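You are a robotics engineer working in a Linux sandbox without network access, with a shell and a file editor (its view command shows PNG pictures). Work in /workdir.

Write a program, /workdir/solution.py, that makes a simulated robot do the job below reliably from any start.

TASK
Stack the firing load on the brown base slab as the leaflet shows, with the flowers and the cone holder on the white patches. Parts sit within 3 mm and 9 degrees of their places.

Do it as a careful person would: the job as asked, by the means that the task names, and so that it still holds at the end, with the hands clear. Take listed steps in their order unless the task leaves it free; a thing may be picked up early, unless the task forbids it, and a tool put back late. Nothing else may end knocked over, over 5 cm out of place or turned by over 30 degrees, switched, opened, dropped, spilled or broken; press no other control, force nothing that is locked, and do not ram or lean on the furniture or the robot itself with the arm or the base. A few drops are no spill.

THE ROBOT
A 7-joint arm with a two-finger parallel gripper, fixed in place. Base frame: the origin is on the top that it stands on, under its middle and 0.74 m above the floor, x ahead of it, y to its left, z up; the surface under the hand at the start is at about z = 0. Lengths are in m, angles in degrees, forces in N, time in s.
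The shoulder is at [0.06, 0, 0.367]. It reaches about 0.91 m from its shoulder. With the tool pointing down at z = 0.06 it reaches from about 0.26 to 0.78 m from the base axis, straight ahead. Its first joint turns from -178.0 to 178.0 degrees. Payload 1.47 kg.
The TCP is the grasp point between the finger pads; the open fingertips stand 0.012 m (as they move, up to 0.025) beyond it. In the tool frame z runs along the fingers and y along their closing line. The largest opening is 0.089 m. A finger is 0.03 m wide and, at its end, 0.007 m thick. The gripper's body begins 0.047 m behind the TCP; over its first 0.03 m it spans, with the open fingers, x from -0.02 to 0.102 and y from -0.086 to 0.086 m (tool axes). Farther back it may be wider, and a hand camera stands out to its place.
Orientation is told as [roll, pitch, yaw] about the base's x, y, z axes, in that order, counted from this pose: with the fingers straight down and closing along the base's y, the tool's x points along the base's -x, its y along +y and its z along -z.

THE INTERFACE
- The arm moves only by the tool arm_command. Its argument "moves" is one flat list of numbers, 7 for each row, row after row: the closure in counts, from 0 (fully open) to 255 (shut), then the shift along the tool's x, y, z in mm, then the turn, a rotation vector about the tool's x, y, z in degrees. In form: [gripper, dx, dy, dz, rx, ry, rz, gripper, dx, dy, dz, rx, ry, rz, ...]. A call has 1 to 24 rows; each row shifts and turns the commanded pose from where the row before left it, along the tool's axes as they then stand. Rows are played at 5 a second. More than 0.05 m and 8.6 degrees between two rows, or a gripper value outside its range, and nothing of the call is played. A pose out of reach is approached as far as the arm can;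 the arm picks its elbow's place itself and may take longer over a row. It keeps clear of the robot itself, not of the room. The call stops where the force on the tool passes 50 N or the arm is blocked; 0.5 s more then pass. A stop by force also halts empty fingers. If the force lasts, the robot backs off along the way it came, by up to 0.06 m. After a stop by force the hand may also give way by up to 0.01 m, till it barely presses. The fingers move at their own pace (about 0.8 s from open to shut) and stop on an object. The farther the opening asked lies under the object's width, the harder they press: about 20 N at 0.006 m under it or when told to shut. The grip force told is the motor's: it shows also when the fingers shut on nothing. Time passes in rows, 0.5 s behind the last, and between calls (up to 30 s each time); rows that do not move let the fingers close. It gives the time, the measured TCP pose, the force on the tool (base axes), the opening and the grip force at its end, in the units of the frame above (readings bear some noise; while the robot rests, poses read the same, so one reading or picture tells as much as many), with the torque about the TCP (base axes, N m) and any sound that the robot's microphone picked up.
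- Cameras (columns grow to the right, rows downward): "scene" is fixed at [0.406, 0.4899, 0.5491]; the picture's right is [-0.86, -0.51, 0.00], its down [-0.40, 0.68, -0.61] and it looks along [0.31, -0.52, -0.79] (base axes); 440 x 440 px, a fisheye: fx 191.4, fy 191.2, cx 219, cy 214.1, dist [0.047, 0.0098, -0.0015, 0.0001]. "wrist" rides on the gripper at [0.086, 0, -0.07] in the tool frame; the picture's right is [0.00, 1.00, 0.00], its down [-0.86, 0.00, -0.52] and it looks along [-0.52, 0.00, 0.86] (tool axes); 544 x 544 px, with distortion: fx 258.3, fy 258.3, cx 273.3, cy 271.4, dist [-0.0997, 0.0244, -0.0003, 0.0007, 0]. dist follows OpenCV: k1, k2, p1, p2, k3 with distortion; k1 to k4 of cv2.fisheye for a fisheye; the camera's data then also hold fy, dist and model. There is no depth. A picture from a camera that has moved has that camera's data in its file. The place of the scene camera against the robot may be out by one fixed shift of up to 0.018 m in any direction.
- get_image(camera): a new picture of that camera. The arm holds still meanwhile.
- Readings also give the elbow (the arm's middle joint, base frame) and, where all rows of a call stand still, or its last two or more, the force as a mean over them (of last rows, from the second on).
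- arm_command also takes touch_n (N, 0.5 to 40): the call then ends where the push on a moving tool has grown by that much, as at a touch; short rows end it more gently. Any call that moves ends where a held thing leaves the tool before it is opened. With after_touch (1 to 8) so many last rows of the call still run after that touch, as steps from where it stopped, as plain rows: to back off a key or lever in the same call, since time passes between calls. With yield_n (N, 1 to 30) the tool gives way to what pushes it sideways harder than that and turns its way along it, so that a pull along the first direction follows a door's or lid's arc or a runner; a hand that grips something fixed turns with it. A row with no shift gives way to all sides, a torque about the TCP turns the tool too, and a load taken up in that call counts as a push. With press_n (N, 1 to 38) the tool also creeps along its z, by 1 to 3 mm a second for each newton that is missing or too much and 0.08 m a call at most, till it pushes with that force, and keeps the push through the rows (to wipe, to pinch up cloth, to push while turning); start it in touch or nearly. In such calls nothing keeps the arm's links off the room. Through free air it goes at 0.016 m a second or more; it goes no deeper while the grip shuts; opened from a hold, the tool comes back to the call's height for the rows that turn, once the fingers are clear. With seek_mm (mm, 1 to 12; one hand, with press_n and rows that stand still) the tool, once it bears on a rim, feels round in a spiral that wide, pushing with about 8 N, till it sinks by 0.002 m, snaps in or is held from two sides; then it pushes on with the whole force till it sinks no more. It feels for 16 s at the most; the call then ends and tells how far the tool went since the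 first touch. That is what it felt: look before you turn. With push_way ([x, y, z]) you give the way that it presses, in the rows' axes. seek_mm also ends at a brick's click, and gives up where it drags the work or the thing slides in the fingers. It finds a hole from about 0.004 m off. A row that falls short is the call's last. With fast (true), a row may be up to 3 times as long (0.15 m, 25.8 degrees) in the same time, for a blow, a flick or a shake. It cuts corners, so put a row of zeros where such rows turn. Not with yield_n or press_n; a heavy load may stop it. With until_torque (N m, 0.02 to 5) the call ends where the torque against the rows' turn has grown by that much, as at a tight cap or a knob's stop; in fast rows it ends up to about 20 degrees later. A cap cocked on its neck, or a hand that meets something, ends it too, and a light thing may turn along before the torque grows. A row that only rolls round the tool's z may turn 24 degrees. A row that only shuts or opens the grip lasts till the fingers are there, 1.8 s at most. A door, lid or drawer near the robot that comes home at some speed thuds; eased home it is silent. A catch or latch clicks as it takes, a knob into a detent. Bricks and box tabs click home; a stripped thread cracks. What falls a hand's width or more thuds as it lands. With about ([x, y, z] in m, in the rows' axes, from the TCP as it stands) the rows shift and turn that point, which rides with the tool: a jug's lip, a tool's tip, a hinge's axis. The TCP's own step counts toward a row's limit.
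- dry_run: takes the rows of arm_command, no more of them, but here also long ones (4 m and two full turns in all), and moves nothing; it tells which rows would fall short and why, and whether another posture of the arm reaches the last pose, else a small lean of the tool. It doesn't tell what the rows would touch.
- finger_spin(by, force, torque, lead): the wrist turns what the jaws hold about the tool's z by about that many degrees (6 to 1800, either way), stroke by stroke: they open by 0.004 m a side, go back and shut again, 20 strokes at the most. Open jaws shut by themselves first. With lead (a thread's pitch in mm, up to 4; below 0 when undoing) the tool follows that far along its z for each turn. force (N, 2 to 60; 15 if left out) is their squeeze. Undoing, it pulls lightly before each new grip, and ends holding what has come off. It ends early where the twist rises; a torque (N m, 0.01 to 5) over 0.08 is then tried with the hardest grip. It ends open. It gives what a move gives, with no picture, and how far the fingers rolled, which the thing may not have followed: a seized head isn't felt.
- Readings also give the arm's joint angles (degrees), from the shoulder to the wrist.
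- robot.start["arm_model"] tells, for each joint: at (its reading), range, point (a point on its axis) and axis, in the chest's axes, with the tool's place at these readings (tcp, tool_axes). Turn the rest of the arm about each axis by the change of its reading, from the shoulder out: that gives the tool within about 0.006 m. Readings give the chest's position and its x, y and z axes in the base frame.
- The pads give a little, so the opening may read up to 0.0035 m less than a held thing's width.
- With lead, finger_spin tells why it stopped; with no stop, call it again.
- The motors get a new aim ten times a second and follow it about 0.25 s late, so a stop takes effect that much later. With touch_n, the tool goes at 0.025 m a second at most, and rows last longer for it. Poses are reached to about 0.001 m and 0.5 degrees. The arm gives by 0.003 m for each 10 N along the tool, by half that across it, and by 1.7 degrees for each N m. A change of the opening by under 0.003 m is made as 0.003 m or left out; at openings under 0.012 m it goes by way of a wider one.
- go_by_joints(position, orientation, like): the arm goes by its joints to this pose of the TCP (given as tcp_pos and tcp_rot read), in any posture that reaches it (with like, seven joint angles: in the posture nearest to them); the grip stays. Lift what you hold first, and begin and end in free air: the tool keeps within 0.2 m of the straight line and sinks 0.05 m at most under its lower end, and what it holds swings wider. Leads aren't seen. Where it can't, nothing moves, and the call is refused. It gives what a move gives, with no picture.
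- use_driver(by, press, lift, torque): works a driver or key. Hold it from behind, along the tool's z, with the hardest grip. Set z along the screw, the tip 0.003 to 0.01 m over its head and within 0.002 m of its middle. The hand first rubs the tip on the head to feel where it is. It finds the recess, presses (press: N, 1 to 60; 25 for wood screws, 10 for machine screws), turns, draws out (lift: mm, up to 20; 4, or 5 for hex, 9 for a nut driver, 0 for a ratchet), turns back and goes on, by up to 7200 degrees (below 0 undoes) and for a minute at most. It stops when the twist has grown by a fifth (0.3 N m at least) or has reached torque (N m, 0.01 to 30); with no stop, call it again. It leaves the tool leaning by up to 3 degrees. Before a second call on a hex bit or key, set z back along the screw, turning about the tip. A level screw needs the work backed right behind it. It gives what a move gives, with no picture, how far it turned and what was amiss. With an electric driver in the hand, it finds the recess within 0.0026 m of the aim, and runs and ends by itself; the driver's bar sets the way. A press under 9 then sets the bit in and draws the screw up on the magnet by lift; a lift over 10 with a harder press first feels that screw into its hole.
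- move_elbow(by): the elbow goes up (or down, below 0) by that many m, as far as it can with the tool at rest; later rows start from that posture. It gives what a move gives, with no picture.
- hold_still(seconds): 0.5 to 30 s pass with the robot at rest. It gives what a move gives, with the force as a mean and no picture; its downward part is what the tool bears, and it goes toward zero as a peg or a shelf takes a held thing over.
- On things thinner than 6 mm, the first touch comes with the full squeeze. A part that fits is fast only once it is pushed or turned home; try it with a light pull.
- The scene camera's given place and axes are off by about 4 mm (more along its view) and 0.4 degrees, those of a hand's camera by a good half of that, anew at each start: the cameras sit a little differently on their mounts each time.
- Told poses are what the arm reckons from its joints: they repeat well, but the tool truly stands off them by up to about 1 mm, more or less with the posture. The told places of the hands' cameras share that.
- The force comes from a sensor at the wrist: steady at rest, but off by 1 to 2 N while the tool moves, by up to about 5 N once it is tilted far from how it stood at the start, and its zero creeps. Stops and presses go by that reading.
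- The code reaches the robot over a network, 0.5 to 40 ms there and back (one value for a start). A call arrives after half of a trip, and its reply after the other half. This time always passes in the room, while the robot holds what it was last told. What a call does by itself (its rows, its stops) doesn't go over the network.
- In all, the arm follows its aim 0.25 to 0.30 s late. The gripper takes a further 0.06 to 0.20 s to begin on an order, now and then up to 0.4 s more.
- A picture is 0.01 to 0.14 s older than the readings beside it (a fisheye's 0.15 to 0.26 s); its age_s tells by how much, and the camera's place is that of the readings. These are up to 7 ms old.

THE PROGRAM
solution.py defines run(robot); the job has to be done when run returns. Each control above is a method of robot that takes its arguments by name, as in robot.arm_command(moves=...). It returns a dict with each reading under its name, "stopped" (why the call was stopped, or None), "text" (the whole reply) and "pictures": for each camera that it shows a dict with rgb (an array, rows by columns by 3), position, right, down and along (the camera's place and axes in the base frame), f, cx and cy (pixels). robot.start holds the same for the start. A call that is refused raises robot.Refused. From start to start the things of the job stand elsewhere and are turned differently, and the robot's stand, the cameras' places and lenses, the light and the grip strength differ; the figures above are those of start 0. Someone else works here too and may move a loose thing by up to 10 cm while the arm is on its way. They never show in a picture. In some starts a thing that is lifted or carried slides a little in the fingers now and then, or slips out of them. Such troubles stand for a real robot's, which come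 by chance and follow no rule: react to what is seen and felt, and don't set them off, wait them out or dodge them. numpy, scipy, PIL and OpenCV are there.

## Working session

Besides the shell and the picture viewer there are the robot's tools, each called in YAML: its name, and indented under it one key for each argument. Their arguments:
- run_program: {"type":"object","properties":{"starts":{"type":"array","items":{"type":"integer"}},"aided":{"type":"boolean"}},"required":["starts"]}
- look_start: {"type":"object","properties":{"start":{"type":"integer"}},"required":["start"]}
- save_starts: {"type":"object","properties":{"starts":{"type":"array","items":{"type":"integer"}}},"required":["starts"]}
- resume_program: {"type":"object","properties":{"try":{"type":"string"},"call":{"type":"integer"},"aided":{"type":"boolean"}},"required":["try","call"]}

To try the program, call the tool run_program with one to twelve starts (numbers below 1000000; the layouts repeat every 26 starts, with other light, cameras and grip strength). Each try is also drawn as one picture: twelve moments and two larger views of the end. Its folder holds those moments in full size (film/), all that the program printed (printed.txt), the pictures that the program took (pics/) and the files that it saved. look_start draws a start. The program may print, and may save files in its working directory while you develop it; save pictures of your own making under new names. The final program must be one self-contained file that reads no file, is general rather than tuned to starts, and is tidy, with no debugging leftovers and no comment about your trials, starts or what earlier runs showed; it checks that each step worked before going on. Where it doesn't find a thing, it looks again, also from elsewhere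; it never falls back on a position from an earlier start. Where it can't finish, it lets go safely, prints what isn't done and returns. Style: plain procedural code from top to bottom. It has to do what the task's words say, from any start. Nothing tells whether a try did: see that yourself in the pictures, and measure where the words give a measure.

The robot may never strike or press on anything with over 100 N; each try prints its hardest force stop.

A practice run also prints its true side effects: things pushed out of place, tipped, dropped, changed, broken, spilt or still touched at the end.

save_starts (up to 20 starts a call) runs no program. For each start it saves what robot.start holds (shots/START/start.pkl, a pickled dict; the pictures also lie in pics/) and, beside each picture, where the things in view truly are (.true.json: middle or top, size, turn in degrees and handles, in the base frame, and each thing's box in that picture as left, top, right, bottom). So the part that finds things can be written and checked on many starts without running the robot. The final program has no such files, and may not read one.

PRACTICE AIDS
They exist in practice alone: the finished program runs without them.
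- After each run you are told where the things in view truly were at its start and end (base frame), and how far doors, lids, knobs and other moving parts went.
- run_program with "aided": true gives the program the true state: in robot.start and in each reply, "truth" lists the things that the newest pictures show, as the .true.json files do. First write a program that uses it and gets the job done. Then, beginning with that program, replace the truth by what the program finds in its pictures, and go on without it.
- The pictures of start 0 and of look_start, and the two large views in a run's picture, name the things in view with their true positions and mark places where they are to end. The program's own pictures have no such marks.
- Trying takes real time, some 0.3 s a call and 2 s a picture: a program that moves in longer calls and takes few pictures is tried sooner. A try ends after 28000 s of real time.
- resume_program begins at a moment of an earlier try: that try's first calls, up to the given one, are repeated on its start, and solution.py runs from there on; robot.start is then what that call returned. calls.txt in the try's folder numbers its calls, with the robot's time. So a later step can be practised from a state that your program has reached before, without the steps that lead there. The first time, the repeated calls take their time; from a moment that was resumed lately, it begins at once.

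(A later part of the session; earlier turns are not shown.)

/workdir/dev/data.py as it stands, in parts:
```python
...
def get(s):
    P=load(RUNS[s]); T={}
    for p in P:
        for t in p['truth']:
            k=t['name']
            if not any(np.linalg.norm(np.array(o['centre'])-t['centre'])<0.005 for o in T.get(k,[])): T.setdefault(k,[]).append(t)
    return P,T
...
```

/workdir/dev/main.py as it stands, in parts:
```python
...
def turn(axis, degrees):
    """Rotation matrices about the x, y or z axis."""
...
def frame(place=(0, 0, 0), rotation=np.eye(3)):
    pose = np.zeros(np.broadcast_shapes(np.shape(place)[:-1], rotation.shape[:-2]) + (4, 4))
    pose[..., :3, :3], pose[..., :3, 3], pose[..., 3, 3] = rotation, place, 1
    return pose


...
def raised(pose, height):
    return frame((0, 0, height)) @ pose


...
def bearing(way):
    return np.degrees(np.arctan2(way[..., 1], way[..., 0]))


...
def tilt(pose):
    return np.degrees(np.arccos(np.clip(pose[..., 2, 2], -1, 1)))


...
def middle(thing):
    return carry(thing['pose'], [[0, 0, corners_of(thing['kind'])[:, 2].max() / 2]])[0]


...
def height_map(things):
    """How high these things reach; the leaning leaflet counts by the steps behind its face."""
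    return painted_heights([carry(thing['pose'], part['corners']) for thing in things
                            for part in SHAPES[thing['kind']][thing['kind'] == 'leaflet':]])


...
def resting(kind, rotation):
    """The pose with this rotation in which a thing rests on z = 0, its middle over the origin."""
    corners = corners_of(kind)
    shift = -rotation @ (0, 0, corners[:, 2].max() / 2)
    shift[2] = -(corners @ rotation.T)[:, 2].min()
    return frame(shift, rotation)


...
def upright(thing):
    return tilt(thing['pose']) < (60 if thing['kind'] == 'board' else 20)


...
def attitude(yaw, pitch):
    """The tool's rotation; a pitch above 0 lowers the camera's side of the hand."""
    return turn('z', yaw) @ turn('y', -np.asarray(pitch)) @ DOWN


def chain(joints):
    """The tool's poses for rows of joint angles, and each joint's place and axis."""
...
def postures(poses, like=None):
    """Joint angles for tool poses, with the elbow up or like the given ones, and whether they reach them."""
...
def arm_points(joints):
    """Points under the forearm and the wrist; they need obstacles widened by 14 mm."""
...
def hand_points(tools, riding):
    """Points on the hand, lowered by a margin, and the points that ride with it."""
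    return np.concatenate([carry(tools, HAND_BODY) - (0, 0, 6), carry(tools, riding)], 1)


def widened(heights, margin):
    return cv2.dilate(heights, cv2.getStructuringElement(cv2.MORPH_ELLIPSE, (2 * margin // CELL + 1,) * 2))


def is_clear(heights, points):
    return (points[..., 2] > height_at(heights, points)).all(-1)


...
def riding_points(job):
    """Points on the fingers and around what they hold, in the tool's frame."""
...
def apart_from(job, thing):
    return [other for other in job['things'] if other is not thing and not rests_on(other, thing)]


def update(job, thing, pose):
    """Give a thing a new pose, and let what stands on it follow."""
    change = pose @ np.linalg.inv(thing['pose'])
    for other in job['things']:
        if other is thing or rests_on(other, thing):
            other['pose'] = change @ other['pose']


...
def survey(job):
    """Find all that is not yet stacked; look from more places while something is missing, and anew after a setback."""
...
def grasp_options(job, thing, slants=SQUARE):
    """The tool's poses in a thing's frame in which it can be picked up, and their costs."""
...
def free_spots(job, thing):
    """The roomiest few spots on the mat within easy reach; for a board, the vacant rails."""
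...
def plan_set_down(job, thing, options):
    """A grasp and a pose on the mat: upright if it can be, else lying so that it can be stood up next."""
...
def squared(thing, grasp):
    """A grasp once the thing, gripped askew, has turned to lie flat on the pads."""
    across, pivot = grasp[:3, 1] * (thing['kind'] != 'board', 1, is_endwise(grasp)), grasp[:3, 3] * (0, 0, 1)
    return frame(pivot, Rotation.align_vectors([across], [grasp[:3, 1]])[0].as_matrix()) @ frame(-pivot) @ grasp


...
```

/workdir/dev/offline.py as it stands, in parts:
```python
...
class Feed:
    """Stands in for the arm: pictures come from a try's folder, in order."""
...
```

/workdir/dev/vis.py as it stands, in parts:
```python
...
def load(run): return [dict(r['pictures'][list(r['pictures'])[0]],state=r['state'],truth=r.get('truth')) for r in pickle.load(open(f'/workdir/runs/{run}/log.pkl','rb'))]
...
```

```bash
cd /workdir/dev; cat > t_6010.py <<'E'
from offline import *
np.set_printoptions(precision=0,suppress=True,linewidth=200)
L=pickle.load(open('/workdir/runs/054_start6010/log.pkl','rb')); things=[dict(t) for t in L['things']]
for t in things:
    if 'prop' in t['kind']: print(t['kind'],m.middle(t),m.tilt(t['pose']))
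job=dict(things=things,mat=L['mat'],failed=[],held=None)
t=[t for t in things if t['kind']=='short prop' and not m.upright(t)][0]
g,c=m.grasp_options(job,t,m.ASKEW); grasp=g[c.argmin()]; T=m.raised(t['pose']@grasp,30); t['grasp']=grasp
job.update(held=t,aim=T,tool=T,width=52,joints=m.postures(T[None])[0][0]); print(job['joints'])
_,target=m.plan_set_down(job,t,(grasp[None],np.zeros(1))); goal=m.raised(target@grasp,35); print(goal[:3,3],m.postures(goal[None]))
riding=m.riding_points(job); heights=np.maximum(m.widened(m.height_map(m.apart_from(job,t)),24),90)+24
lifts=np.maximum(np.arange(100,520,20)[:,None]-(job['tool'][2,3],goal[2,3]),0)
starts,ends=m.frame(lifts[:,:1]*(0,0,1))@job['aim'],m.frame(lifts[:,1:]*(0,0,1))@goal
for s,f,a,l,b in zip(starts,*m.postures(starts,job['joints']),*m.postures(ends)):
    way=np.linspace(f,l,50); print(round(s[2,3]),a,b,m.is_clear(heights,m.arm_points(way)).all(),m.is_clear(heights,m.hand_points(m.chain(way)[0],riding)).all(),end=' | ')
print()
T=m.frame((253.4,-70.4,38),m.attitude(1,-12)); Z=np.arange(0,300,20); q,ok=m.postures(m.frame(np.outer(Z,(0,0,1)))@T)
for z,a,b in zip(Z,q,ok): print(z,a,b)
E
python t_6010.py
```

```text
short prop [454.  51.  47.] 8.537736462515939e-07
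tall prop [318.  63.  56.] 0.0
short prop [493.  61.  47.] 8.537736462515939e-07
tall prop [ 569. -195.   56.] 8.537736462515939e-07
tall prop [ 484. -129.   60.] 90.21157084090282
short prop [ 293. -637.   12.] 92.21870017973622
[-70.  59.  -0.  70.   0.  51. 111.]
[ 572. -336.   89.] (array([[-34.,  46.,   0.,  91.,   3.,  43.,  -7.]]), array([ True]))
100 True True True False | 120 True True True False | 140 True True True False | 160 True True True False | 180 True True True True | 200 True True True True | 220 True True True True | 240 True True True True | 260 True True True True | 280 True True True True | 300 True True True True | 320 True True True True | 340 True True True True | 360 True True True True | 380 True True True True | 400 False True True True | 420 False True True True | 440 False True True True | 460 False True True False | 480 False True True False | 500 False False True False | 
0 [ -20.   13.   -3.  169.  -25.   10. -179.] True
20 [-21.   6.  -0. 170. -17.  15. 175.] True
40 [-19.  -1.  -0. 171. -11.  21. 171.] True
60 [-18.  -7.   0. 172.  -9.  27. 169.] True
80 [-18. -14.   0. 172.  -7.  33. 168.] True
100 [-17. -20.   0. 172.  -6.  40. 167.] True
120 [-17. -25.   0. 171.  -5.  46. 166.] True
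140 [-17. -30.   0. 170.  -5.  52. 166.] True
160 [-17. -34.   0. 168.  -4.  57. 165.] True
180 [-16. -37.   0. 166.  -4.  62. 165.] True
200 [-16. -39.   0. 164.  -4.  67. 165.] True
220 [-16. -41.   0. 162.  -4.  71. 164.] True
240 [-16. -43.   0. 159.  -4.  75. 164.] True
260 [-16. -44.   0. 157.  -4.  79. 164.] True
280 [-16. -45.   0. 154.  -3.  83. 164.] True
```

```bash
cd /workdir/dev; cat > t_6010b.py <<'E'
from offline import *
np.set_printoptions(precision=0,suppress=True,linewidth=200)
L=pickle.load(open('/workdir/runs/054_start6010/log.pkl','rb')); things=[dict(t) for t in L['things']]
for t in things:
    if t['kind']=='tall prop' and not m.upright(t): t['pose']=m.frame((484,-129,12))
job=dict(things=things,mat=L['mat'],failed=[],held=None)
t=[t for t in things if t['kind']=='short prop' and not m.upright(t)][0]; b=m.bearing(t['pose'][:3,2])
for lean in (89.5,90,90.4):
    t['pose']=m.frame((293,-636,0))@m.resting(t['kind'],m.turn('z',b+90)@m.turn('x',lean)); job['held']=None
    g,c=m.grasp_options(job,t,m.ASKEW); grasp=g[c.argmin()]; T=m.raised(t['pose']@grasp,30); t['grasp']=grasp
    job.update(held=t,aim=T,tool=T,width=52,joints=m.postures(T[None])[0][0]); print(job['joints'])
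    try: _,target=m.plan_set_down(job,t,(grasp[None],np.zeros(1)))
    except RuntimeError as e: print(e); continue
    goal=m.raised(target@grasp,35); print(goal[:3,3],m.postures(goal[None]))
    riding=m.riding_points(job); heights=np.maximum(m.widened(m.height_map(m.apart_from(job,t)),24),90)+24
    lifts=np.maximum(np.arange(100,520,20)[:,None]-(job['tool'][2,3],goal[2,3]),0)
    starts,ends=m.frame(lifts[:,:1]*(0,0,1))@job['aim'],m.frame(lifts[:,1:]*(0,0,1))@goal
    for s,f,a,l,bb in zip(starts,*m.postures(starts,job['joints']),*m.postures(ends)):
        way=np.linspace(f,l,50); print(round(s[2,3]),*map(int,(a,bb,m.is_clear(heights,m.arm_points(way)).all(),m.is_clear(heights,m.hand_points(m.chain(way)[0],riding)).all())),sep='',end=' | ')
    print()
E
python t_6010b.py
```

```text
[-70.  59.  -0.  70.   0.  51. 111.]
[ 573. -335.   90.] (array([[-33.,  46.,   0.,  91.,  -0.,  43.,  -4.]]), array([ True]))
1001110 | 1201110 | 1401110 | 1601111 | 1801111 | 2001111 | 2201111 | 2401111 | 2601111 | 2801111 | 3001111 | 3201111 | 3401111 | 3601111 | 3801111 | 4000111 | 4200111 | 4400111 | 4600110 | 4800110 | 5000010 | 
[-70.  59.  -0.  70.   0.  51. 111.]
[ 573. -335.   89.] (array([[-33.,  46.,  -0.,  91.,   0.,  43.,  -4.]]), array([ True]))
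1001110 | 1201110 | 1401110 | 1601111 | 1801111 | 2001111 | 2201111 | 2401111 | 2601111 | 2801111 | 3001111 | 3201111 | 3401111 | 3601111 | 3801111 | 4000111 | 4200111 | 4400111 | 4600110 | 4800110 | 5000010 | 
[-70.  59.   0.  70.  -0.  51. 111.]
[ 573. -335.   89.] (array([[-33.,  46.,   0.,  91.,   1.,  43.,  -4.]]), array([ True]))
1001110 | 1201110 | 1401110 | 1601111 | 1801111 | 2001111 | 2201111 | 2401111 | 2601111 | 2801111 | 3001111 | 3201111 | 3401111 | 3601111 | 3801111 | 4000111 | 4200111 | 4400111 | 4600110 | 4800110 | 5000010 | 
```

```bash
cd /workdir/dev; cat > t_6010c.py <<'E'
from offline import *
np.set_printoptions(precision=1,suppress=True,linewidth=200)
L=pickle.load(open('/workdir/runs/054_start6010/log.pkl','rb')); F=Feed('054_start6010')
job=dict(things=[dict(t) for t in L['things']],mat=L['mat'],mount=L['mount'],grey=L['grey'],failed=[],held=None,setbacks=1,tries=[])
F.i=58; F.w=31; m.survey(job); print(F.i)
for t in job['things']: print(t['kind'],m.middle(t),round(float(m.tilt(t['pose']))),round(t.get('support',0),2))
t=[t for t in job['things'] if t['kind']=='short prop' and not m.upright(t)][0]
t['pose']=[f[1]['pose'] for f in L['fits'] if f[2]==[78]][0]; print(t['pose'],m.tilt(t['pose']))
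pickle.dump(job,open('/tmp/s6010.pkl','wb'))
E
python t_6010c.py; cat > t_6010d.py <<'E'
from offline import *
import importlib.util
np.set_printoptions(precision=1,suppress=True,linewidth=200)
job=pickle.load(open('/tmp/s6010.pkl','rb')); t=[t for t in job['things'] if t['kind']=='short prop' and not m.upright(t)][0]
g,c=m.grasp_options(job,t,m.ASKEW); grasp=g[c.argmin()]; T=m.raised(t['pose']@grasp,30); t['grasp']=m.squared(t,grasp); print(abs(t['grasp']-grasp).max()); print(grasp,t['grasp'],sep='\n')
job.update(held=t,aim=T,tool=T,width=52,joints=m.postures(T[None])[0][0]); print(job['joints'])
_,target=m.plan_set_down(job,t,(t['grasp'][None],np.zeros(1)))
goal=m.raised(target@grasp,35); print(goal[:3,3],m.postures(goal[None]))
riding=m.riding_points(job); heights=np.maximum(m.widened(m.height_map(m.apart_from(job,t)),24),90)+24
lifts=np.maximum(np.arange(100,520,20)[:,None]-(job['tool'][2,3],goal[2,3]),0)
starts,ends=m.frame(lifts[:,:1]*(0,0,1))@job['aim'],m.frame(lifts[:,1:]*(0,0,1))@goal
for s,f,a,l,bb in zip(starts,*m.postures(starts,job['joints']),*m.postures(ends)):
    way=np.linspace(f,l,50); print(round(s[2,3]),*map(int,(a,bb,m.is_clear(heights,m.arm_points(way)).all(),m.is_clear(heights,m.hand_points(m.chain(way)[0],riding)).all())),sep='',end=' | ')
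E
python t_6010d.py
```

```text
70
robot [  0.   0. 210.] 0 0
mat [ 467.5 -339.5   12. ] 0 0
leaflet [ 272.  -343.6  132.5] 0 0
slab [ 447.9 -340.4   25. ] 0 0.93
board [ 555.5 -588.6   28.5] 0 0.96
board [ 390.8 -591.4   28.5] 0 0.95
tall prop [ 485.  -128.7   55.8] 0 0.98
holder [ 568.5 -429.9   19.2] 0 0.97
tall prop [317.7  63.   55.8] 0 0.95
short prop [454.8  51.3  46.8] 0 0.95
short prop [493.6  61.1  46.8] 0 0.89
tall prop [ 569.1 -195.2   55.8] 0 0.88
green cone [576.9 -18.6  41.1] 0 0.84
blue cone [578.1 -88.5  41.1] 0 0.84
peony [ 321.7 -400.    30. ] 0 0.82
dahlia [571.1  41.3  27.5] 0 0.72
rose [455.8 -44.3  30. ] 0 0.71
white cone [ 579.4 -158.2   41.1] 0 0.57
short prop [ 289.8 -425.2   13.1] 91 0.62
[[   1.    -0.1    0.   293. ]
 [   0.    -0.    -1.  -600.9]
 [   0.1    1.    -0.    12.5]
 [   0.     0.     0.     1. ]] 90.07605159138544
0.0
[[-1.  -0.  -0.1  2.6]
 [ 0.1 -0.  -1.  29.7]
 [-0.  -1.   0.  26. ]
 [ 0.   0.   0.   1. ]]
[[-1.  -0.  -0.1  2.6]
 [ 0.1 -0.  -1.  29.7]
 [-0.  -1.   0.  26. ]
 [ 0.   0.   0.   1. ]]
[-69.6  58.8  -0.   70.1   0.   51.1 109.5]
[ 573.2 -335.4   89.3] (array([[-33.2,  45.8,   0. ,  91.2,   0.1,  43.1,  -5.2]]), array([ True]))
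1001110 | 1201110 | 1401110 | 1601111 | 1801111 | 2001111 | 2201111 | 2401111 | 2601111 | 2801111 | 3001111 | 3201111 | 3401111 | 3601111 | 3801111 | 4000111 | 4200111 | 4400111 | 4600110 | 4800110 | 5000010 | 
```

```bash
cd /workdir; grep -n "^\[\(39[0-9]\|40[0-9]\|41[0-4]\) " runs/054_start6010/trace.txt | cut -c1-220; cd dev; cat > t_6010e.py <<'E'
from offline import *
np.set_printoptions(precision=0,suppress=True,linewidth=200)
job=pickle.load(open('/tmp/s6010.pkl','rb')); t=[t for t in job['things'] if t['kind']=='short prop' and not m.upright(t)][0]
L=pickle.load(open('/workdir/runs/054_start6010/log.pkl','rb'))
aw=m.awkwardness
def spy(p,o,f):
    c=aw(p,o,f); print('   ',p.shape,'finite',np.isfinite(c).sum(),'nan',np.isnan(c).sum(),'min',c.min()); return c
for n in (78,79,80):
    t['pose']=[f[1]['pose'] for f in L['fits'] if f[2]==[n]][0]; m.awkwardness=aw
    g,c=m.grasp_options(job,t,m.ASKEW); m.awkwardness=spy; print(n,m.tilt(t['pose']),np.sort(c)[:8])
    for i in np.argsort(c)[:1]:
        try: m.plan_set_down(job,t,(m.squared(t,g[i])[None],np.zeros(1)))
        except RuntimeError as e: print(e)
print(m.free_spots(job,t))
E
python t_6010e.py
```

```text
78:[392 p77 705s] study short prop s0.80 tilt 90
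79:[392 p77 705s] PICK short [ 293 -636   12] y-179 p0 lying
80:[398 p78 715s]   short s0.87 [0.6 0.1]
81:[402 p78 723s]  w51.8
82:[402 p78 723s]   REQ ('arm_command', '', [0.2933, -0.6262, 0.072], [-0.7, 0.0, -0.9], 0.0518)
83:[405 p78 729s] PICK short [ 294 -636   12] y-179 p0 lying
84:[410 p79 734s]   short s0.82 [-0.2 -0. ]
85:[414 p79 741s]  w51.8
86:[414 p79 741s]   REQ ('arm_command', '', [0.2933, -0.6267, 0.0722], [-0.4, 0.0, -0.4], 0.0518)
78 90.07605159138544 [12. 12. 14. 14. 14. 14. 16. 16.]
    (1, 60, 4, 4) finite 0 nan 0 min inf
    (60, 4, 4) finite 1 nan 0 min 59.0
    (1, 60, 4, 4) finite 47 nan 0 min 0.0
79 90.07605159138544 [12. 12. 14. 14. 14. 14. 16. 16.]
    (1, 60, 4, 4) finite 0 nan 0 min inf
    (60, 4, 4) finite 1 nan 0 min 29.0
    (1, 60, 4, 4) finite 49 nan 0 min 0.0
80 90.07605159138544 [12. 12. 14. 14. 14. 14. 16. 16.]
    (1, 60, 4, 4) finite 0 nan 0 min inf
    (60, 4, 4) finite 1 nan 0 min 29.0
    (1, 60, 4, 4) finite 47 nan 0 min 0.0
[[ 505. -189.   12.]
 [ 576. -268.   12.]
 [ 577. -328.   12.]
 [ 502.    1.   12.]
 [ 513.  -79.   12.]]
```

```bash
cd /workdir/dev; ls; wc -l p*.py main.py; cat t_6010e.py
```

```text
__pycache__
build.sh
cal.pkl
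data.py
e1.py
e2.py
e3.py
e4.py
e5.py
e6.py
ed.py
gutter.py
kin.py
lib.py
main.py
main_v043.py
main_v051.py
mkresume.sh
mont.py
offline.py
old
p1_geometry.py
p2_vision.py
p3_arm.py
p4_look.py
p5_job.py
pics.py
runlog.py
score.py
short.sh
solution_wrapper.py
stress.py
t_052.py
t_052b.py
t_052c.py
t_2004.py
t_2004b.py
t_2007.py
t_4025.py
t_6010.py
t_6010b.py
t_6010c.py
t_6010d.py
t_6010e.py
t_abs.py
t_ba.py
t_bias.py
t_cal.py
t_cmp.py
t_col.py
t_cone.py
t_cone2.py
t_cone3.py
t_cone4.py
t_conf.py
t_err.py
t_err2.py
t_find.py
t_find2.py
t_find3.py
t_flow.py
t_gut.py
t_gut2.py
t_gut3.py
t_hand.py
t_hand2.py
t_hand3.py
t_hand4.py
t_hand5.py
t_hist.py
t_hold.py
t_jolt.py
t_lay.py
t_lay2.py
t_leaf.py
t_leaf2.py
t_light.py
t_lying.py
t_mc.py
t_peek.py
t_peek2.py
t_pics.py
t_plan.py
t_plan_v.py
t_q.py
t_replay.py
t_shape.py
t_sight.py
t_slips.py
t_stray.py
t_stray2.py
t_stray3.py
t_stray4.py
t_stray5.py
t_surv.py
t_why.py
tr.sh
trace.py
vis.py
wrap.py
   210 p1_geometry.py
   456 p2_vision.py
   217 p3_arm.py
   162 p4_look.py
   512 p5_job.py
     4 pics.py
  1557 main.py
  3118 total
from offline import *
np.set_printoptions(precision=0,suppress=True,linewidth=200)
job=pickle.load(open('/tmp/s6010.pkl','rb')); t=[t for t in job['things'] if t['kind']=='short prop' and not m.upright(t)][0]
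L=pickle.load(open('/workdir/runs/054_start6010/log.pkl','rb'))
aw=m.awkwardness
def spy(p,o,f):
    c=aw(p,o,f); print('   ',p.shape,'finite',np.isfinite(c).sum(),'nan',np.isnan(c).sum(),'min',c.min()); return c
for n in (78,79,80):
    t['pose']=[f[1]['pose'] for f in L['fits'] if f[2]==[n]][0]; m.awkwardness=aw
    g,c=m.grasp_options(job,t,m.ASKEW); m.awkwardness=spy; print(n,m.tilt(t['pose']),np.sort(c)[:8])
    for i in np.argsort(c)[:1]:
        try: m.plan_set_down(job,t,(m.squared(t,g[i])[None],np.zeros(1)))
        except RuntimeError as e: print(e)
print(m.free_spots(job,t))
```

```bash
cd /workdir/dev; cat p3_arm.py
```

```text
# ------------------------------------------------------------------ the arm and the hand

DOWN = np.diag([-1.0, 1, -1])
LINKS = np.array([(60, 0, 367), (0, 0, 0), (0, 0, 293), (52.5, 0, 0), (-77.5, 0, 342.5), (0, 0, 0), (-76, 0, 97)])
JOINT_LOW, JOINT_HIGH = np.array([(-170, -110, -170, 25, -170, -90, -360), (170, 112, 170, 175, 170, 172, 360)])
CAMERA = np.array([86, 0, -70])
OPEN = 89
OUTWARD_GIVE = 0.09  # how far the arm stretches for each newton that it presses down with


def attitude(yaw, pitch):
    """The tool's rotation; a pitch above 0 lowers the camera's side of the hand."""
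    return turn('z', yaw) @ turn('y', -np.asarray(pitch)) @ DOWN


def chain(joints):
    """The tool's poses for rows of joint angles, and each joint's place and axis."""
    place, rotation, places, axes = np.zeros((len(joints), 3)), np.eye(3)[None], [], []
    for link, axis, angles in zip(LINKS, 'zyzyzyz', joints.T):
        place = place + rotation @ link
        rotation = rotation @ turn(axis, angles)
        places.append(place)
        axes.append(rotation[..., 'xyz'.index(axis)])
    return frame(place + 150 * rotation[..., 2], rotation * (-1, -1, 1)), np.stack(places, 1), np.stack(axes, 1)


def postures(poses, like=None):
    """Joint angles for tool poses, with the elbow up or like the given ones, and whether they reach them."""
    joints = np.tile([0.0, 35, 0, 80, 0, 63, 0] if like is None else like, (len(poses), 1))
    if like is None:
        joints[:, 0] = bearing(poses[:, :3, 3] - LINKS[0])
        joints[:, 6] = wrapped(joints[:, 0] - heading(poses) + 180)
    swivel = joints[:, 2].copy()
    for settling in np.arange(45) >= 33:
        tools, places, axes = chain(joints)
        twist = Rotation.from_matrix(poses[:, :3, :3] @ tools[:, :3, :3].swapaxes(1, 2)).as_rotvec()
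        error = np.c_[poses[:, :3, 3] - tools[:, :3, 3], 300 * twist]
        slopes = np.radians(np.concatenate([np.cross(axes, tools[:, None, :3, 3] - places), 300 * axes], 2))
        drift = np.outer(0 if settling else 0.3 * (swivel - joints[:, 2]), np.eye(7)[2])[..., None]
        damped = slopes.swapaxes(1, 2) @ slopes + (0.03 if settling else 0.3) * np.eye(6)
        step = drift + slopes @ np.linalg.solve(damped, error[..., None] - slopes.swapaxes(1, 2) @ drift)
        step = step[..., 0] / np.maximum(abs(step).max(1) / 17, 1)
        joints = np.clip(joints + step, JOINT_LOW, JOINT_HIGH)
    joints[:, 6] = wrapped(joints[:, 6])
    return joints, np.linalg.norm(error, axis=1) < 0.5


def fingertip(opening):
    """How far the fingers stand out beyond the TCP."""
    return np.sqrt(55 ** 2 - (opening / 2 - 9) ** 2) - 30


def shell(low, high, spacing=13):
    points = grid(*[np.linspace(a, b, int((b - a) / spacing) + 2) for a, b in zip(low, high)])
    return points[((points == low) | (points == high)).any(1)]


HAND_BODY = np.vstack([shell((-20, -40, -77), (20, 40, -47)), shell((-38, -52, -150), (38, 52, -77)),
                       shell((60, -24, -110), (118, 24, -57)), shell((20, -20, -130), (90, 20, -85)),
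                       shell((-66, -22, -125), (-25, 22, -77))])
ARM_GIRTH = np.r_[ring(48, -20, corners=10), ring(28, -56, corners=6), [(0, 0, -64)]]


def finger_points(opening, closed):
    """Points on the fingers, which sweep from an opening in to a closed width."""
    side, x, back, depth = grid([-1, 1], [-15, -5, 5, 15], [0, 8, 17, 29, 41, 50, 60, 70], [0, 0.5, 1]).T
    y = closed / 2 + depth * ((opening - closed) / 2 + np.interp(back, (16, 17, 41, 70), (7.5, 11.5, 12, 41)))
    return np.stack(np.broadcast_arrays(x, side * y, fingertip(closed) - back), -1)


def arm_points(joints):
    """Points under the forearm and the wrist; they need obstacles widened by 14 mm."""
    tools, places, _ = chain(joints)
    forearm = places[:, 3:4] + np.linspace(0.3, 1, 8)[:, None] * (places[:, 5:6] - places[:, 3:4])
    flange = carry(tools, [(0, 0, -180)])
    wrist = places[:, 5:6] + np.linspace(1 / 3, 1, 3)[:, None] * (flange - places[:, 5:6])
    return (np.concatenate([forearm, wrist], 1)[:, :, None] + ARM_GIRTH).reshape(len(joints), -1, 3)


def hand_points(tools, riding):
    """Points on the hand, lowered by a margin, and the points that ride with it."""
    return np.concatenate([carry(tools, HAND_BODY) - (0, 0, 6), carry(tools, riding)], 1)


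def widened(heights, margin):
    return cv2.dilate(heights, cv2.getStructuringElement(cv2.MORPH_ELLIPSE, (2 * margin // CELL + 1,) * 2))


def is_clear(heights, points):
    return (points[..., 2] > height_at(heights, points)).all(-1)


def folds_too_far(poses, joints):
    """Whether the arm cannot come straight down to tool poses, as the wrist would pass too close to the shoulder."""
    x, y, z = (chain(joints)[1][:, 5] - LINKS[0]).T
    close = (np.hypot(x, y) < 280) & (z < 50)
    if close.any():
        above = frame(grid([0], [0], np.arange(40, 281, 40)))[:, None] @ poses[close]
        close[close] = ~postures(above.reshape(-1, 4, 4))[1].reshape(len(above), -1).all(0)
    return close


def awkwardness(poses, obstacles, fingers):
    """How near tool poses bring the arm to its limits and to obstacles; infinite where they won't do."""
    tools = poses.reshape(-1, 4, 4)
    joints, reached = postures(tools)
    cost = np.where(reached & (abs(joints[:, 6]) < 168), 0, np.inf)
    cost += np.maximum(abs(joints[:, [1, 3, 6]] - (50, 101, 0)) - (70, 56, 140), 0) @ (2, 2, 0.5)
    heights, arm, hand = height_map(obstacles), arm_points(joints), hand_points(tools, fingers)
    for margin, price in ((0, np.inf), (2, 60), (4, 30), (6, 15), (10, 8), (14, 4), (20, 2)):
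        cost[~is_clear(widened(heights, margin), hand)] += price
    for margin, price in ((0, np.inf), (6, 30), (14, 15)):
        cost[~is_clear(widened(heights, 14 + margin) + margin, arm)] += price
    usable = np.isfinite(cost)
    cost[usable] += 200 * folds_too_far(tools[usable], joints[usable])
    return cost.reshape(poses.shape[:-2])


# ------------------------------------------------------------------ moving

def require(condition, trouble):
    if not condition:
        raise RuntimeError(trouble)


def note(job, reading, goal):
    """Take in the robot's reply to a move toward a goal, and notice when the hand has lost what it held.

    The tool scatters a little about the pose that the next rows start from, which is kept as the aim.
    """
    rotation = Rotation.from_euler('xyz', reading['tcp_rot'], degrees=True).as_matrix() @ DOWN
    tool = frame(1000 * np.array(reading['tcp_pos']), rotation)
    arrived = not reading.get('stopped') and abs((tool - goal) * (100, 100, 100, 1)).max() < 2
    job.update(tool=tool, aim=frame(0.7 * goal[:3, 3] + 0.3 * tool[:3, 3], goal[:3, :3]) if arrived else tool,
               width=1000 * reading['width'], joints=np.array(reading['joint angles'], float),
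               stopped=reading.get('stopped'))
    held = job['held']
    if held and (job['width'] < held['width'] / 3 or 'left' in (job['stopped'] or '')):
        job['held'] = None
        raise RuntimeError(f"the {held['kind']} slipped out of the fingers")


def set_opening(job, opening):
    job['grip'] = round(255 * (1 - min(opening / OPEN, 1)))
    note(job, job['robot'].arm_command(moves=[job['grip'], 0, 0, 0, 0, 0, 0]), job['aim'])


def glide(job, goal, step=45, **options):
    """Move the tool straight toward a pose; tells whether something stopped it."""
    change = np.linalg.inv(job['aim']) @ goal
    shift, twist = change[:3, 3], Rotation.from_matrix(change[:3, :3]).as_rotvec(degrees=True)
    count = int(max(np.linalg.norm(shift) / step, np.linalg.norm(twist) / 8)) + 1
    rows = np.array([[job['grip'], *shift @ nudge(np.r_[0, 0, 0, twist * row / count])[:3, :3] / count, *twist / count]
                     for row in range(count)])
    for first in range(0, count, 24):
        note(job, job['robot'].arm_command(moves=rows[first:first + 24].ravel().tolist(), **options), goal)
        if job['stopped']:
            return True
    if distance(job['tool'], goal) > 1.5:  # a stretched arm lags
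        note(job, job['robot'].hold_still(seconds=1), goal)
    return False


def reach_for(job, goal, **options):
    stopped = glide(job, goal, **options)
    if not stopped and distance(job['tool'], goal) > 2:
        stopped = glide(job, goal, **options)
    require(not stopped and distance(job['tool'], goal) < 5, 'the hand did not get where it was sent')


def swing(job, goal, joints, halvings=2):
    """Go by the joints to a pose in a posture; a way that the arm refuses is taken in halves."""
    orientation = Rotation.from_matrix(goal[:3, :3] @ DOWN).as_euler('xyz', degrees=True)
    try:
        note(job, job['robot'].go_by_joints(position=(goal[:3, 3] / 1000).tolist(), orientation=orientation.tolist(),
                                            like=joints.tolist()), goal)
    except job['robot'].Refused:
        require(halvings, 'the arm finds no way')
        halfway = (job['joints'] + joints) / 2
        swing(job, chain(halfway[None])[0][0], halfway, halvings - 1)
        swing(job, goal, joints, halvings - 1)
    require(not job['stopped'], 'the arm was stopped on its way')


def riding_points(job):
    """Points on the fingers and around what they hold, in the tool's frame."""
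    fingers = finger_points(job['width'], job['width'])
    if not job['held']:
        return fingers
    corners = corners_of(job['held']['kind'])
    return np.r_[fingers, carry(np.linalg.inv(job['held']['grasp']), shell(corners.min(0), corners.max(0), 25))]


def travel(job, goal):
    """Go up as far as needed, across by the joints, and down to a pose."""
    if abs((job['aim'] - goal) * (100, 100, 100, 1)).max() < 15:
        return reach_for(job, goal)
    riding = riding_points(job)
    heights = np.maximum(widened(height_map(apart_from(job, job['held'])), 24), 90) + 24
    lifts = np.maximum(np.arange(100, 520, 20)[:, None] - (job['tool'][2, 3], goal[2, 3]), 0)
    starts, ends = frame(lifts[:, :1] * (0, 0, 1)) @ job['aim'], frame(lifts[:, 1:] * (0, 0, 1)) @ goal
    (firsts, starts_reached), (lasts, ends_reached) = postures(starts, job['joints']), postures(ends)
    reachable = starts_reached & np.logical_and.accumulate(ends_reached)
    for start, end, first, last in zip(starts[reachable], ends[reachable], firsts[reachable], lasts[reachable]):
        way = np.linspace(first, last, 50)
        swept = np.concatenate([arm_points(way), hand_points(chain(way)[0], riding)], 1)
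        if is_clear(heights, swept).all():
            break
    else:
        raise RuntimeError('there is no clear way for the arm')
    if distance(start, job['aim']) > 1:
        reach_for(job, start)
    swing(job, end, last)
    if distance(end, goal) > 1:
        reach_for(job, goal)
```

```bash
cd /workdir/dev; sed -n 1,330p p5_job.py
```

```text
# ------------------------------------------------------------------ planning a transfer

# Per kind or family, standing upright:
#   opening, width  the fingers' opening for the approach, and the least width in the grip
#   lows            the heights that the lowest finger corner may have, each with its price
#   band            the heights between which the pads hold
#   seat, leeway    how deep it goes into its seat, and how far off its place it may be left
#   give            how far it may shift and turn in the fingers, where that has to be measured
GRIPS = {
    'flower': dict(opening=62, width=38, lows={2.5: 0, 11.5: 14}, band=(17, 27), seat=0, leeway=1.2,
                   give=(3, 3, 0, 0, 0, 0)),
    'holder': dict(opening=36, width=26, lows={2.5: 0}, band=(2, 14), seat=0, leeway=1.2),
    'cone': dict(opening=26, width=14, lows={14.5: 0}, band=(14, 26), seat=SOCKET_DEPTH, leeway=3,
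                 give=(1, 0, 0, 0, 0, 0)),
    'tall prop': dict(opening=38, width=25, lows={43: 0}, band=(43, 70), seat=9, leeway=3),
    'short prop': dict(opening=38, width=25, lows={25: 0}, band=(25, 52), seat=9, leeway=3),
    'board': dict(opening=35, width=24, lows={-4: 0, 1: 100}, band=(0, 9), seat=18, leeway=3,
                  give=(1, 0.5, 3, 0, 4, 1)),
}
BOARD_BAR = -2.75
RUN_UP = 15  # how far behind a thing the fingers come down to push it
PITCHES = np.arange(-66, 49, 6)
SQUARE, ASKEW = [(0, 0)], grid(np.arange(-36, 37, 12), np.arange(-18, 19, 9))  # the hand's skew and roll


def grip_of(thing):
    return GRIPS.get(thing['kind']) or GRIPS[family(thing['kind'])]


def opening_for(thing, grasps):
    """The fingers' opening for the approach; it is wider where they come askew to a thing's axis."""
    return grip_of(thing)['opening'] + np.maximum(52 * abs(grasps[..., 2, 1]) - 8, 0)


def is_endwise(grasps):
    return abs(grasps[..., 2, 1]) > 0.9


def width_for(thing, grasps):
    return np.where(is_endwise(grasps), grip_of(thing)['band'][1], grip_of(thing)['width'])


def fingers_for(thing, grasps=np.eye(4)):
    return finger_points(opening_for(thing, grasps)[..., None], width_for(thing, grasps)[..., None])


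def pinch(rotations, width, centre, band, low):
    """Tool poses with the lowest finger corner at low, and the pads' part within band of a point centred on it."""
    pad = carry(frame(rotation=rotations), grid(np.arange(-15, 16), [0], fingertip(width) - np.arange(37)))
    heights = low - pad[..., 2].min(-1)
    touching = (abs(pad[..., 2] + heights[..., None] - centre[2]) < band)[..., None] + 1e-9
    places = centre - (pad * touching).sum(-2) / touching.sum(-2)
    places[..., 2] = heights
    return frame(places, rotations)


def fallen_grasp_poses(thing, slants):
    """Tool poses that grip a fallen thing at its band or near its foot, as for grasp_poses."""
    grip, pose, variants = grip_of(thing), thing['pose'], []
    for height, price in ((np.mean(grip['band']), 0), (10, 25)):
        centre = carry(pose, [(0, 0, height)])[0]
        for skew, roll in slants:
            way = turn('z', bearing(pose[:3, 2]) + skew) @ turn('x', roll)
            dip = (opening_for(thing, pose[:3, :3].T @ way) / 2 + 7.5) * abs(way[2, 1])
            low = max(lowest(thing), centre[2] - grip['width'] / 2) + 1.5 + dip
            if low < centre[2] - 2.5 or not roll:
                poses = pinch(way @ attitude(np.array([[0], [180]]), PITCHES), grip['width'], centre, 4, low)
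                variants.append((poses, price + 2 * (abs(skew) + abs(roll))))
    if slants is ASKEW and family(thing['kind']) == 'prop':  # endwise, by its foot and its shoulder above the pin
        centre = carry(pose, [(0, 0, grip['band'][1] / 2)])[0] + (0, 0, 10)
        ways = attitude(bearing(pose[:3, 2]) + np.array([[90], [270]]), np.clip(PITCHES, -18, 18))
        variants.append((pinch(ways, grip['band'][1], centre, 2.5, centre[2] - 2.5), 10))
    return [np.array(column) for column in zip(*variants)]


def grasp_poses(thing):
    """Tool poses that grip an upright thing across its axis, by variant, yaw and pitch, and each variant's price."""
    grip, pose = grip_of(thing), thing['pose']
    centre = np.array([0, BOARD_BAR * (thing['kind'] == 'board'), np.mean(grip['band'])])
    yaws = np.arange(0, 360, 15 if is_round(thing) else 180)[:, None]
    variants = grid(list(grip['lows']), (0, -4, 4, -8, 8) if thing['kind'] == 'board' else [0])
    poses = np.array([pinch(attitude(skew + yaws, PITCHES), grip['width'], centre, np.ptp(grip['band']) / 2, low)
                      for low, skew in variants])
    if family(thing['kind']) == 'cone':  # between a flat side and the edge opposite, which is twice as far out
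        poses[..., :3, 3] += poses[..., :3, 1] * (2.33 * np.cos(np.radians(yaws)))[..., None]
    return pose @ poses, [grip['lows'][low] + 3 * abs(skew) for low, skew in variants]


def lean_cost(poses):
    return (180 - tilt(poses)) / 3


def grasp_options(job, thing, slants=SQUARE):
    """The tool's poses in a thing's frame in which it can be picked up, and their costs."""
    poses, prices = grasp_poses(thing) if upright(thing) else fallen_grasp_poses(thing, slants)
    grasps = np.linalg.inv(thing['pose']) @ poses
    cost = awkwardness(poses, apart_from(job, thing), fingers_for(thing, grasps.reshape(-1, 4, 4))) + lean_cost(poses)
    cost += np.reshape(prices, (-1, 1, 1))
    for failed in job['failed']:
        cost += 40 * np.exp(-np.linalg.norm(((poses - failed) * (100, 100, 100, 1))[..., :3, :], axis=(-2, -1)) / 30)
    usable = np.isfinite(cost)
    if is_round(thing):
        usable &= (cost == cost.min((0, 1))) & (cost < cost.min() + 40)
    return grasps[usable], cost[usable]


def best_transfer(job, thing, options, targets, prices=0):
    """The cheapest of the grasps and target poses as (cost, grasp, target)."""
    grasps, cost = options
    if not len(grasps):
        return np.inf, None, None
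    poses = targets @ grasps[:, None]
    cost = cost[:, None] + prices + lean_cost(poses) + awkwardness(poses, apart_from(job, thing), fingers_for(thing))
    grasp, target = np.unravel_index(cost.argmin(), cost.shape)
    return cost.min(), grasps[grasp], targets[target]


def free_spots(job, thing):
    """The roomiest few spots on the mat within easy reach; for a board, the vacant rails."""
    if thing['kind'] == 'board':
        spots = carry(job['mat'], RAILS)
        return spots[height_at(height_map(apart_from(job, thing)), spots) == 12]
    room = cv2.distanceTransform((height_map(apart_from(job, thing)) == 12).astype(np.uint8), cv2.DIST_L2, 5) * CELL
    spots = carry(job['mat'], grid(np.arange(-400, 401, 10), np.arange(-150, 151, 10), [12]))
    merit = np.minimum(height_at(room, spots), 80) - abs(np.hypot(*(spots - LINKS[0])[:, :2].T) - 480) / 10
    merit[height_at(room, spots) < np.abs(corners_of(thing['kind'])[:, :2]).max() + 15] = -np.inf
    chosen = []
    while len(chosen) < 5 and np.isfinite(merit.max()):
        chosen.append(spots[merit.argmax()])
        merit[np.linalg.norm(spots - chosen[-1], axis=1) < 60] = -np.inf
    return np.array(chosen).reshape(-1, 3)


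def in_the_way(job, thing, targets):
    """The loose neighbour that makes a thing hard to move and is easier to pick up itself, if any."""
    def effort(without):
        rest = dict(job, things=[other for other in job['things'] if not any(other is gone for gone in without)])
        options = grasp_options(rest, thing)
        return min(best_transfer(rest, thing, options, targets)[:1] if upright(thing) else options[1], default=np.inf)

    near = [other for other in apart_from(job, thing) if is_loose(other) and other['kind'] != 'board'
            and distance(other['pose'], thing['pose']) < 220]
    now = min(effort([]), 1000)
    if now < 50 or effort(near) > now - 25:
        return None
    # Whose absence helps most counts first, then who hinders most when all the others are gone.
    merits = [-min(effort([other]), now) + min(effort([rest for rest in near if rest is not other]), now) / 2
              - grasp_options(job, other)[1].min(initial=5000) for other in near]
    return near[np.argmax(merits)]


def plan_set_down(job, thing, options):
    """A grasp and a pose on the mat: upright if it can be, else lying so that it can be stood up next."""
    spots = free_spots(job, thing)
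    require(len(spots), f"there is no free spot for the {thing['kind']}")
    yaws = heading(job['mat']) + np.arange(0, 360, 180 if thing['kind'] == 'board' else 30)
    turns = frame(spots[:, None], turn('z', yaws)).reshape(-1, 4, 4)
    cost, grasp, target = best_transfer(job, thing, options, turns)
    if cost < 120 or upright(thing):
        require(np.isfinite(cost), f"the {thing['kind']} cannot be set down")
        return grasp, target
    way = turn('z', bearing(thing['pose'][:3, 2]))
    head_up = way @ turn('y', min(90 - tilt(thing['pose']), 0)) @ way.T
    lying = turns @ resting(thing['kind'], head_up @ thing['pose'][:3, :3])
    head_first = np.array([fallen_grasp_poses(dict(thing, pose=pose), SQUARE)[0][0, 0, 2] for pose in lying])
    prices = awkwardness(head_first, apart_from(job, thing), fingers_for(thing))
    cost, grasp, target = best_transfer(job, thing, options, lying, prices)
    require(np.isfinite(cost), f"the {thing['kind']} cannot be picked up")
    return grasp, target


def plan_push(job, thing):
    """The push along the leaflet after which a fallen thing is easiest to grip: cost, first tool pose, way, length."""
    others, centre, plans = apart_from(job, thing), middle(thing), [(np.inf,)]
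    corners, heights = carry(thing['pose'], corners_of(thing['kind'])), height_map(others)
    yaws = heading(next(other['pose'] for other in others if other['kind'] == 'leaflet')) + np.array([0, 180])
    for way, across, _ in turn('z', yaws).swapaxes(1, 2):
        behind = centre + way * (((corners - centre) @ way).min() - 15 - RUN_UP)
        starts = np.array([pinch(attitude(yaws[:, None], np.arange(-18, 19, 6)), 0, behind + shift * across, 20,
                                 max(lowest(thing), 12) + 3.5) for shift in (0, -4, 4)]).reshape(-1, 4, 4)
        cost = np.zeros(len(starts))
        for length in range(-RUN_UP, 500, 15):
            stroke = frame((RUN_UP + length) * way)
            cost = np.maximum(cost, awkwardness(stroke @ starts, others, finger_points(0, 0)) + 6 * lean_cost(starts))
            if np.isinf(cost.min()) or height_at(heights, centre + max(length, 0) * way) > lowest(thing) + 4:
                break
            if length > 0 and length % 30 == 0:
                moved = dict(thing, pose=frame(length * way) @ thing['pose'])
                grasp_cost = grasp_options(dict(job, things=others), moved, ASKEW)[1].min(initial=np.inf)
                plans.append((grasp_cost + length / 6, starts[cost.argmin()], way, length))
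    return min(plans, key=lambda plan: plan[0])


# ------------------------------------------------------------------ picking and placing

def squared(thing, grasp):
    """A grasp once the thing, gripped askew, has turned to lie flat on the pads."""
    across, pivot = grasp[:3, 1] * (thing['kind'] != 'board', 1, is_endwise(grasp)), grasp[:3, 3] * (0, 0, 1)
    return frame(pivot, Rotation.align_vectors([across], [grasp[:3, 1]])[0].as_matrix()) @ frame(-pivot) @ grasp


def pick(job, thing, grasp):
    """Grip a thing and lift it; till that has worked, the grasp counts as one to avoid."""
    job['failed'].append(thing['pose'] @ grasp)
    set_opening(job, opening_for(thing, grasp))
    travel(job, raised(thing['pose'] @ grasp, 65))
    require(confirm(job, thing, [snap(job)]), f"the {thing['kind']} is not where it was seen")
    goal = thing['pose'] @ grasp
    reach_for(job, raised(goal, 60))
    if glide(job, goal, step=6, touch_n=5):
        glide(job, raised(job['aim'], 1.5))
    require(distance(job['tool'], goal) < 7, f"the fingers did not get round the {thing['kind']}")
    shortfall = np.linalg.inv(goal) @ job['tool'][:, 3]
    set_opening(job, 0)
    grasp = squared(thing, grasp) @ frame(shortfall[:3] * (1, 0, 1))
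    require(width_for(thing, grasp) - 5 < job['width'] < opening_for(thing, grasp) - 6,
            f"the fingers missed the {thing['kind']}")
    thing.update(grasp=grasp, width=job['width'], sunk=0)
    job['held'] = thing
    reach_for(job, raised(job['aim'], 30) if upright(thing) else job['aim'] @ frame((0, 0, -30)), step=15)
    job['failed'].pop()


def measure_grasp(job, view):
    """Find how the held thing sits in the fingers now; a board may even have slid down and tipped."""
    thing = job['held']
    if 'give' not in grip_of(thing):
        return
    pivot = frame(carry(job['tool'], [(0, 0, 12)])[0], turn('z', heading(job['tool'])))
    held = np.linalg.inv(pivot) @ thing['pose']
    slips = grid(np.arange(0, 25, 4), (0, -7, 7)) if thing['kind'] == 'board' else [(0, 0)]
    fits = [fit(dict(thing, pose=pivot @ frame((0, 0, -slide), turn('y', tip)) @ held), [expectant(view, [])],
                grip_of(thing)['give'], pivot, reaches=(3, 2, 1)) for slide, tip in slips]
    seen = max(fits, key=lambda seen: seen['support'] + 0.12 * (seen is fits[0]))
    if seen['support'] > 0.3 and seen['firm'] > 10:
        thing['grasp'] = np.linalg.inv(seen['pose']) @ job['tool']
        update(job, thing, seen['pose'])


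def lower(job, goal, force):
    """Feel down toward a pose and past it; gives how far above it the hand was stopped."""
    require(glide(job, raised(goal, -28), step=3, touch_n=force), f"the {job['held']['kind']} found nothing to rest on")
    return job['tool'][2, 3] - goal[2, 3]


def seat(job, goal, depth):
    """Put the held thing down, depth into its seat; where it lands high, try a little to each side.

    The second try is on the rim on purpose, since a thing that has slid in the fingers lands high everywhere.
    """
    force, rim = 8 if job['held']['kind'] == 'board' else 4, depth
    give = OUTWARD_GIVE * force * turn('z', bearing(goal[:3, 3] - LINKS[0]))[:, 0]
    sides = np.r_[[(0, 0, 0), (5, 0, 0), (0, 0, 0)], ring(1.5, 0, corners=4)[[2, 0, 1, 3]], ring(3, 0, corners=8)]
    for side in sides @ turn('z', heading(goal) + 90).T:
        aim = frame(side - give) @ goal
        reach_for(job, raised(aim, job['aim'][2, 3] - goal[2, 3]))
        gap = lower(job, aim, force)
        if rim - depth + 2.5 < gap < rim - 1:
            gap = lower(job, aim, force + 4)
        if gap < rim - 0.4 * depth or not depth:
            return
        rim = max(rim, gap)
        reach_for(job, raised(job['aim'], depth + 2), step=10)
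    raise RuntimeError(f"the {job['held']['kind']} did not go into its seat")


def release(job, pose):
    """Leave the held thing in this pose and draw the hand up."""
    thing, job['held'] = job['held'], None
    update(job, thing, pose)
    set_opening(job, opening_for(thing, thing['grasp']))
    reach_for(job, raised(job['aim'], 50), step=15)


def set_down(job, target):
    """Put the held thing on the mat."""
    thing = job['held']
    travel(job, raised(target @ thing['grasp'], 35))
    measure_grasp(job, snap(job))
    goal = target @ thing['grasp']
    if not postures(np.array([goal, raised(goal, 50)]), job['joints'])[1].all():  # it has tipped in the fingers
        goal = frame(goal[:3, 3], job['aim'][:3, :3])
    seat(job, goal, 0)
    release(job, target)
    thing['studied'] = False


def push_along(job, thing, start, way, length):
    """Push a fallen thing along with the shut fingers."""
    set_opening(job, 0)
    travel(job, raised(start, 65))
    require(confirm(job, thing, [snap(job)]), f"the {thing['kind']} is not where it was seen")
    reach_for(job, start, step=6, touch_n=5)
    reach_for(job, frame((RUN_UP + length) * way) @ start, step=15, touch_n=8)
    reach_for(job, frame(-5 * way) @ job['aim'])
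    reach_for(job, raised(job['aim'], 60))
    thing.update(pose=frame(length * way) @ thing['pose'], studied=False)


def let_go(job):
    """Free the hand and raise it: what it holds goes on the mat, or else straight down till it touches."""
    thing = job['held']
    try:
        if thing:
            set_down(job, plan_set_down(job, thing, (thing['grasp'][None], np.zeros(1)))[1])
    except (RuntimeError, job['robot'].Refused):
        if job['held']:
            job['held'] = None
            glide(job, raised(job['aim'], -job['aim'][2, 3]), step=5, touch_n=6)
    if job['grip'] == 255:
        set_opening(job, job['width'] + 14)
    glide(job, raised(job['aim'], max(280 - job['aim'][2, 3], 0)), step=25)


# ------------------------------------------------------------------ the job

# The leaflet's steps: what goes where on which base.
STEPS = ([('rose', 'slab', (55, 28, 18)), ('holder', 'slab', (0, -42, 18))]
         + [(f'{colour} cone', 'holder', (*socket, 4)) for colour, socket in zip(('green', 'white', 'blue'), SOCKETS)]
         + [('tall prop', 'slab', (*pin, 18)) for pin in PINS]
         + [('board', 'slab', (0, 0, 88)), ('dahlia', 'board', (-54, 18, 9)), ('peony', 'board', (54, 18, 9))]
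         + [('short prop', 'board', (*pin, 9)) for pin in PINS]
         + [('board', 'board', (0, 0, 61))])
CHECKED_BEFORE = [step for before, step in zip(STEPS, STEPS[1:])
                  if family(step[0]) in ('holder', 'prop', 'board') and step[0] != before[0]]


def base_of(job, step):
```

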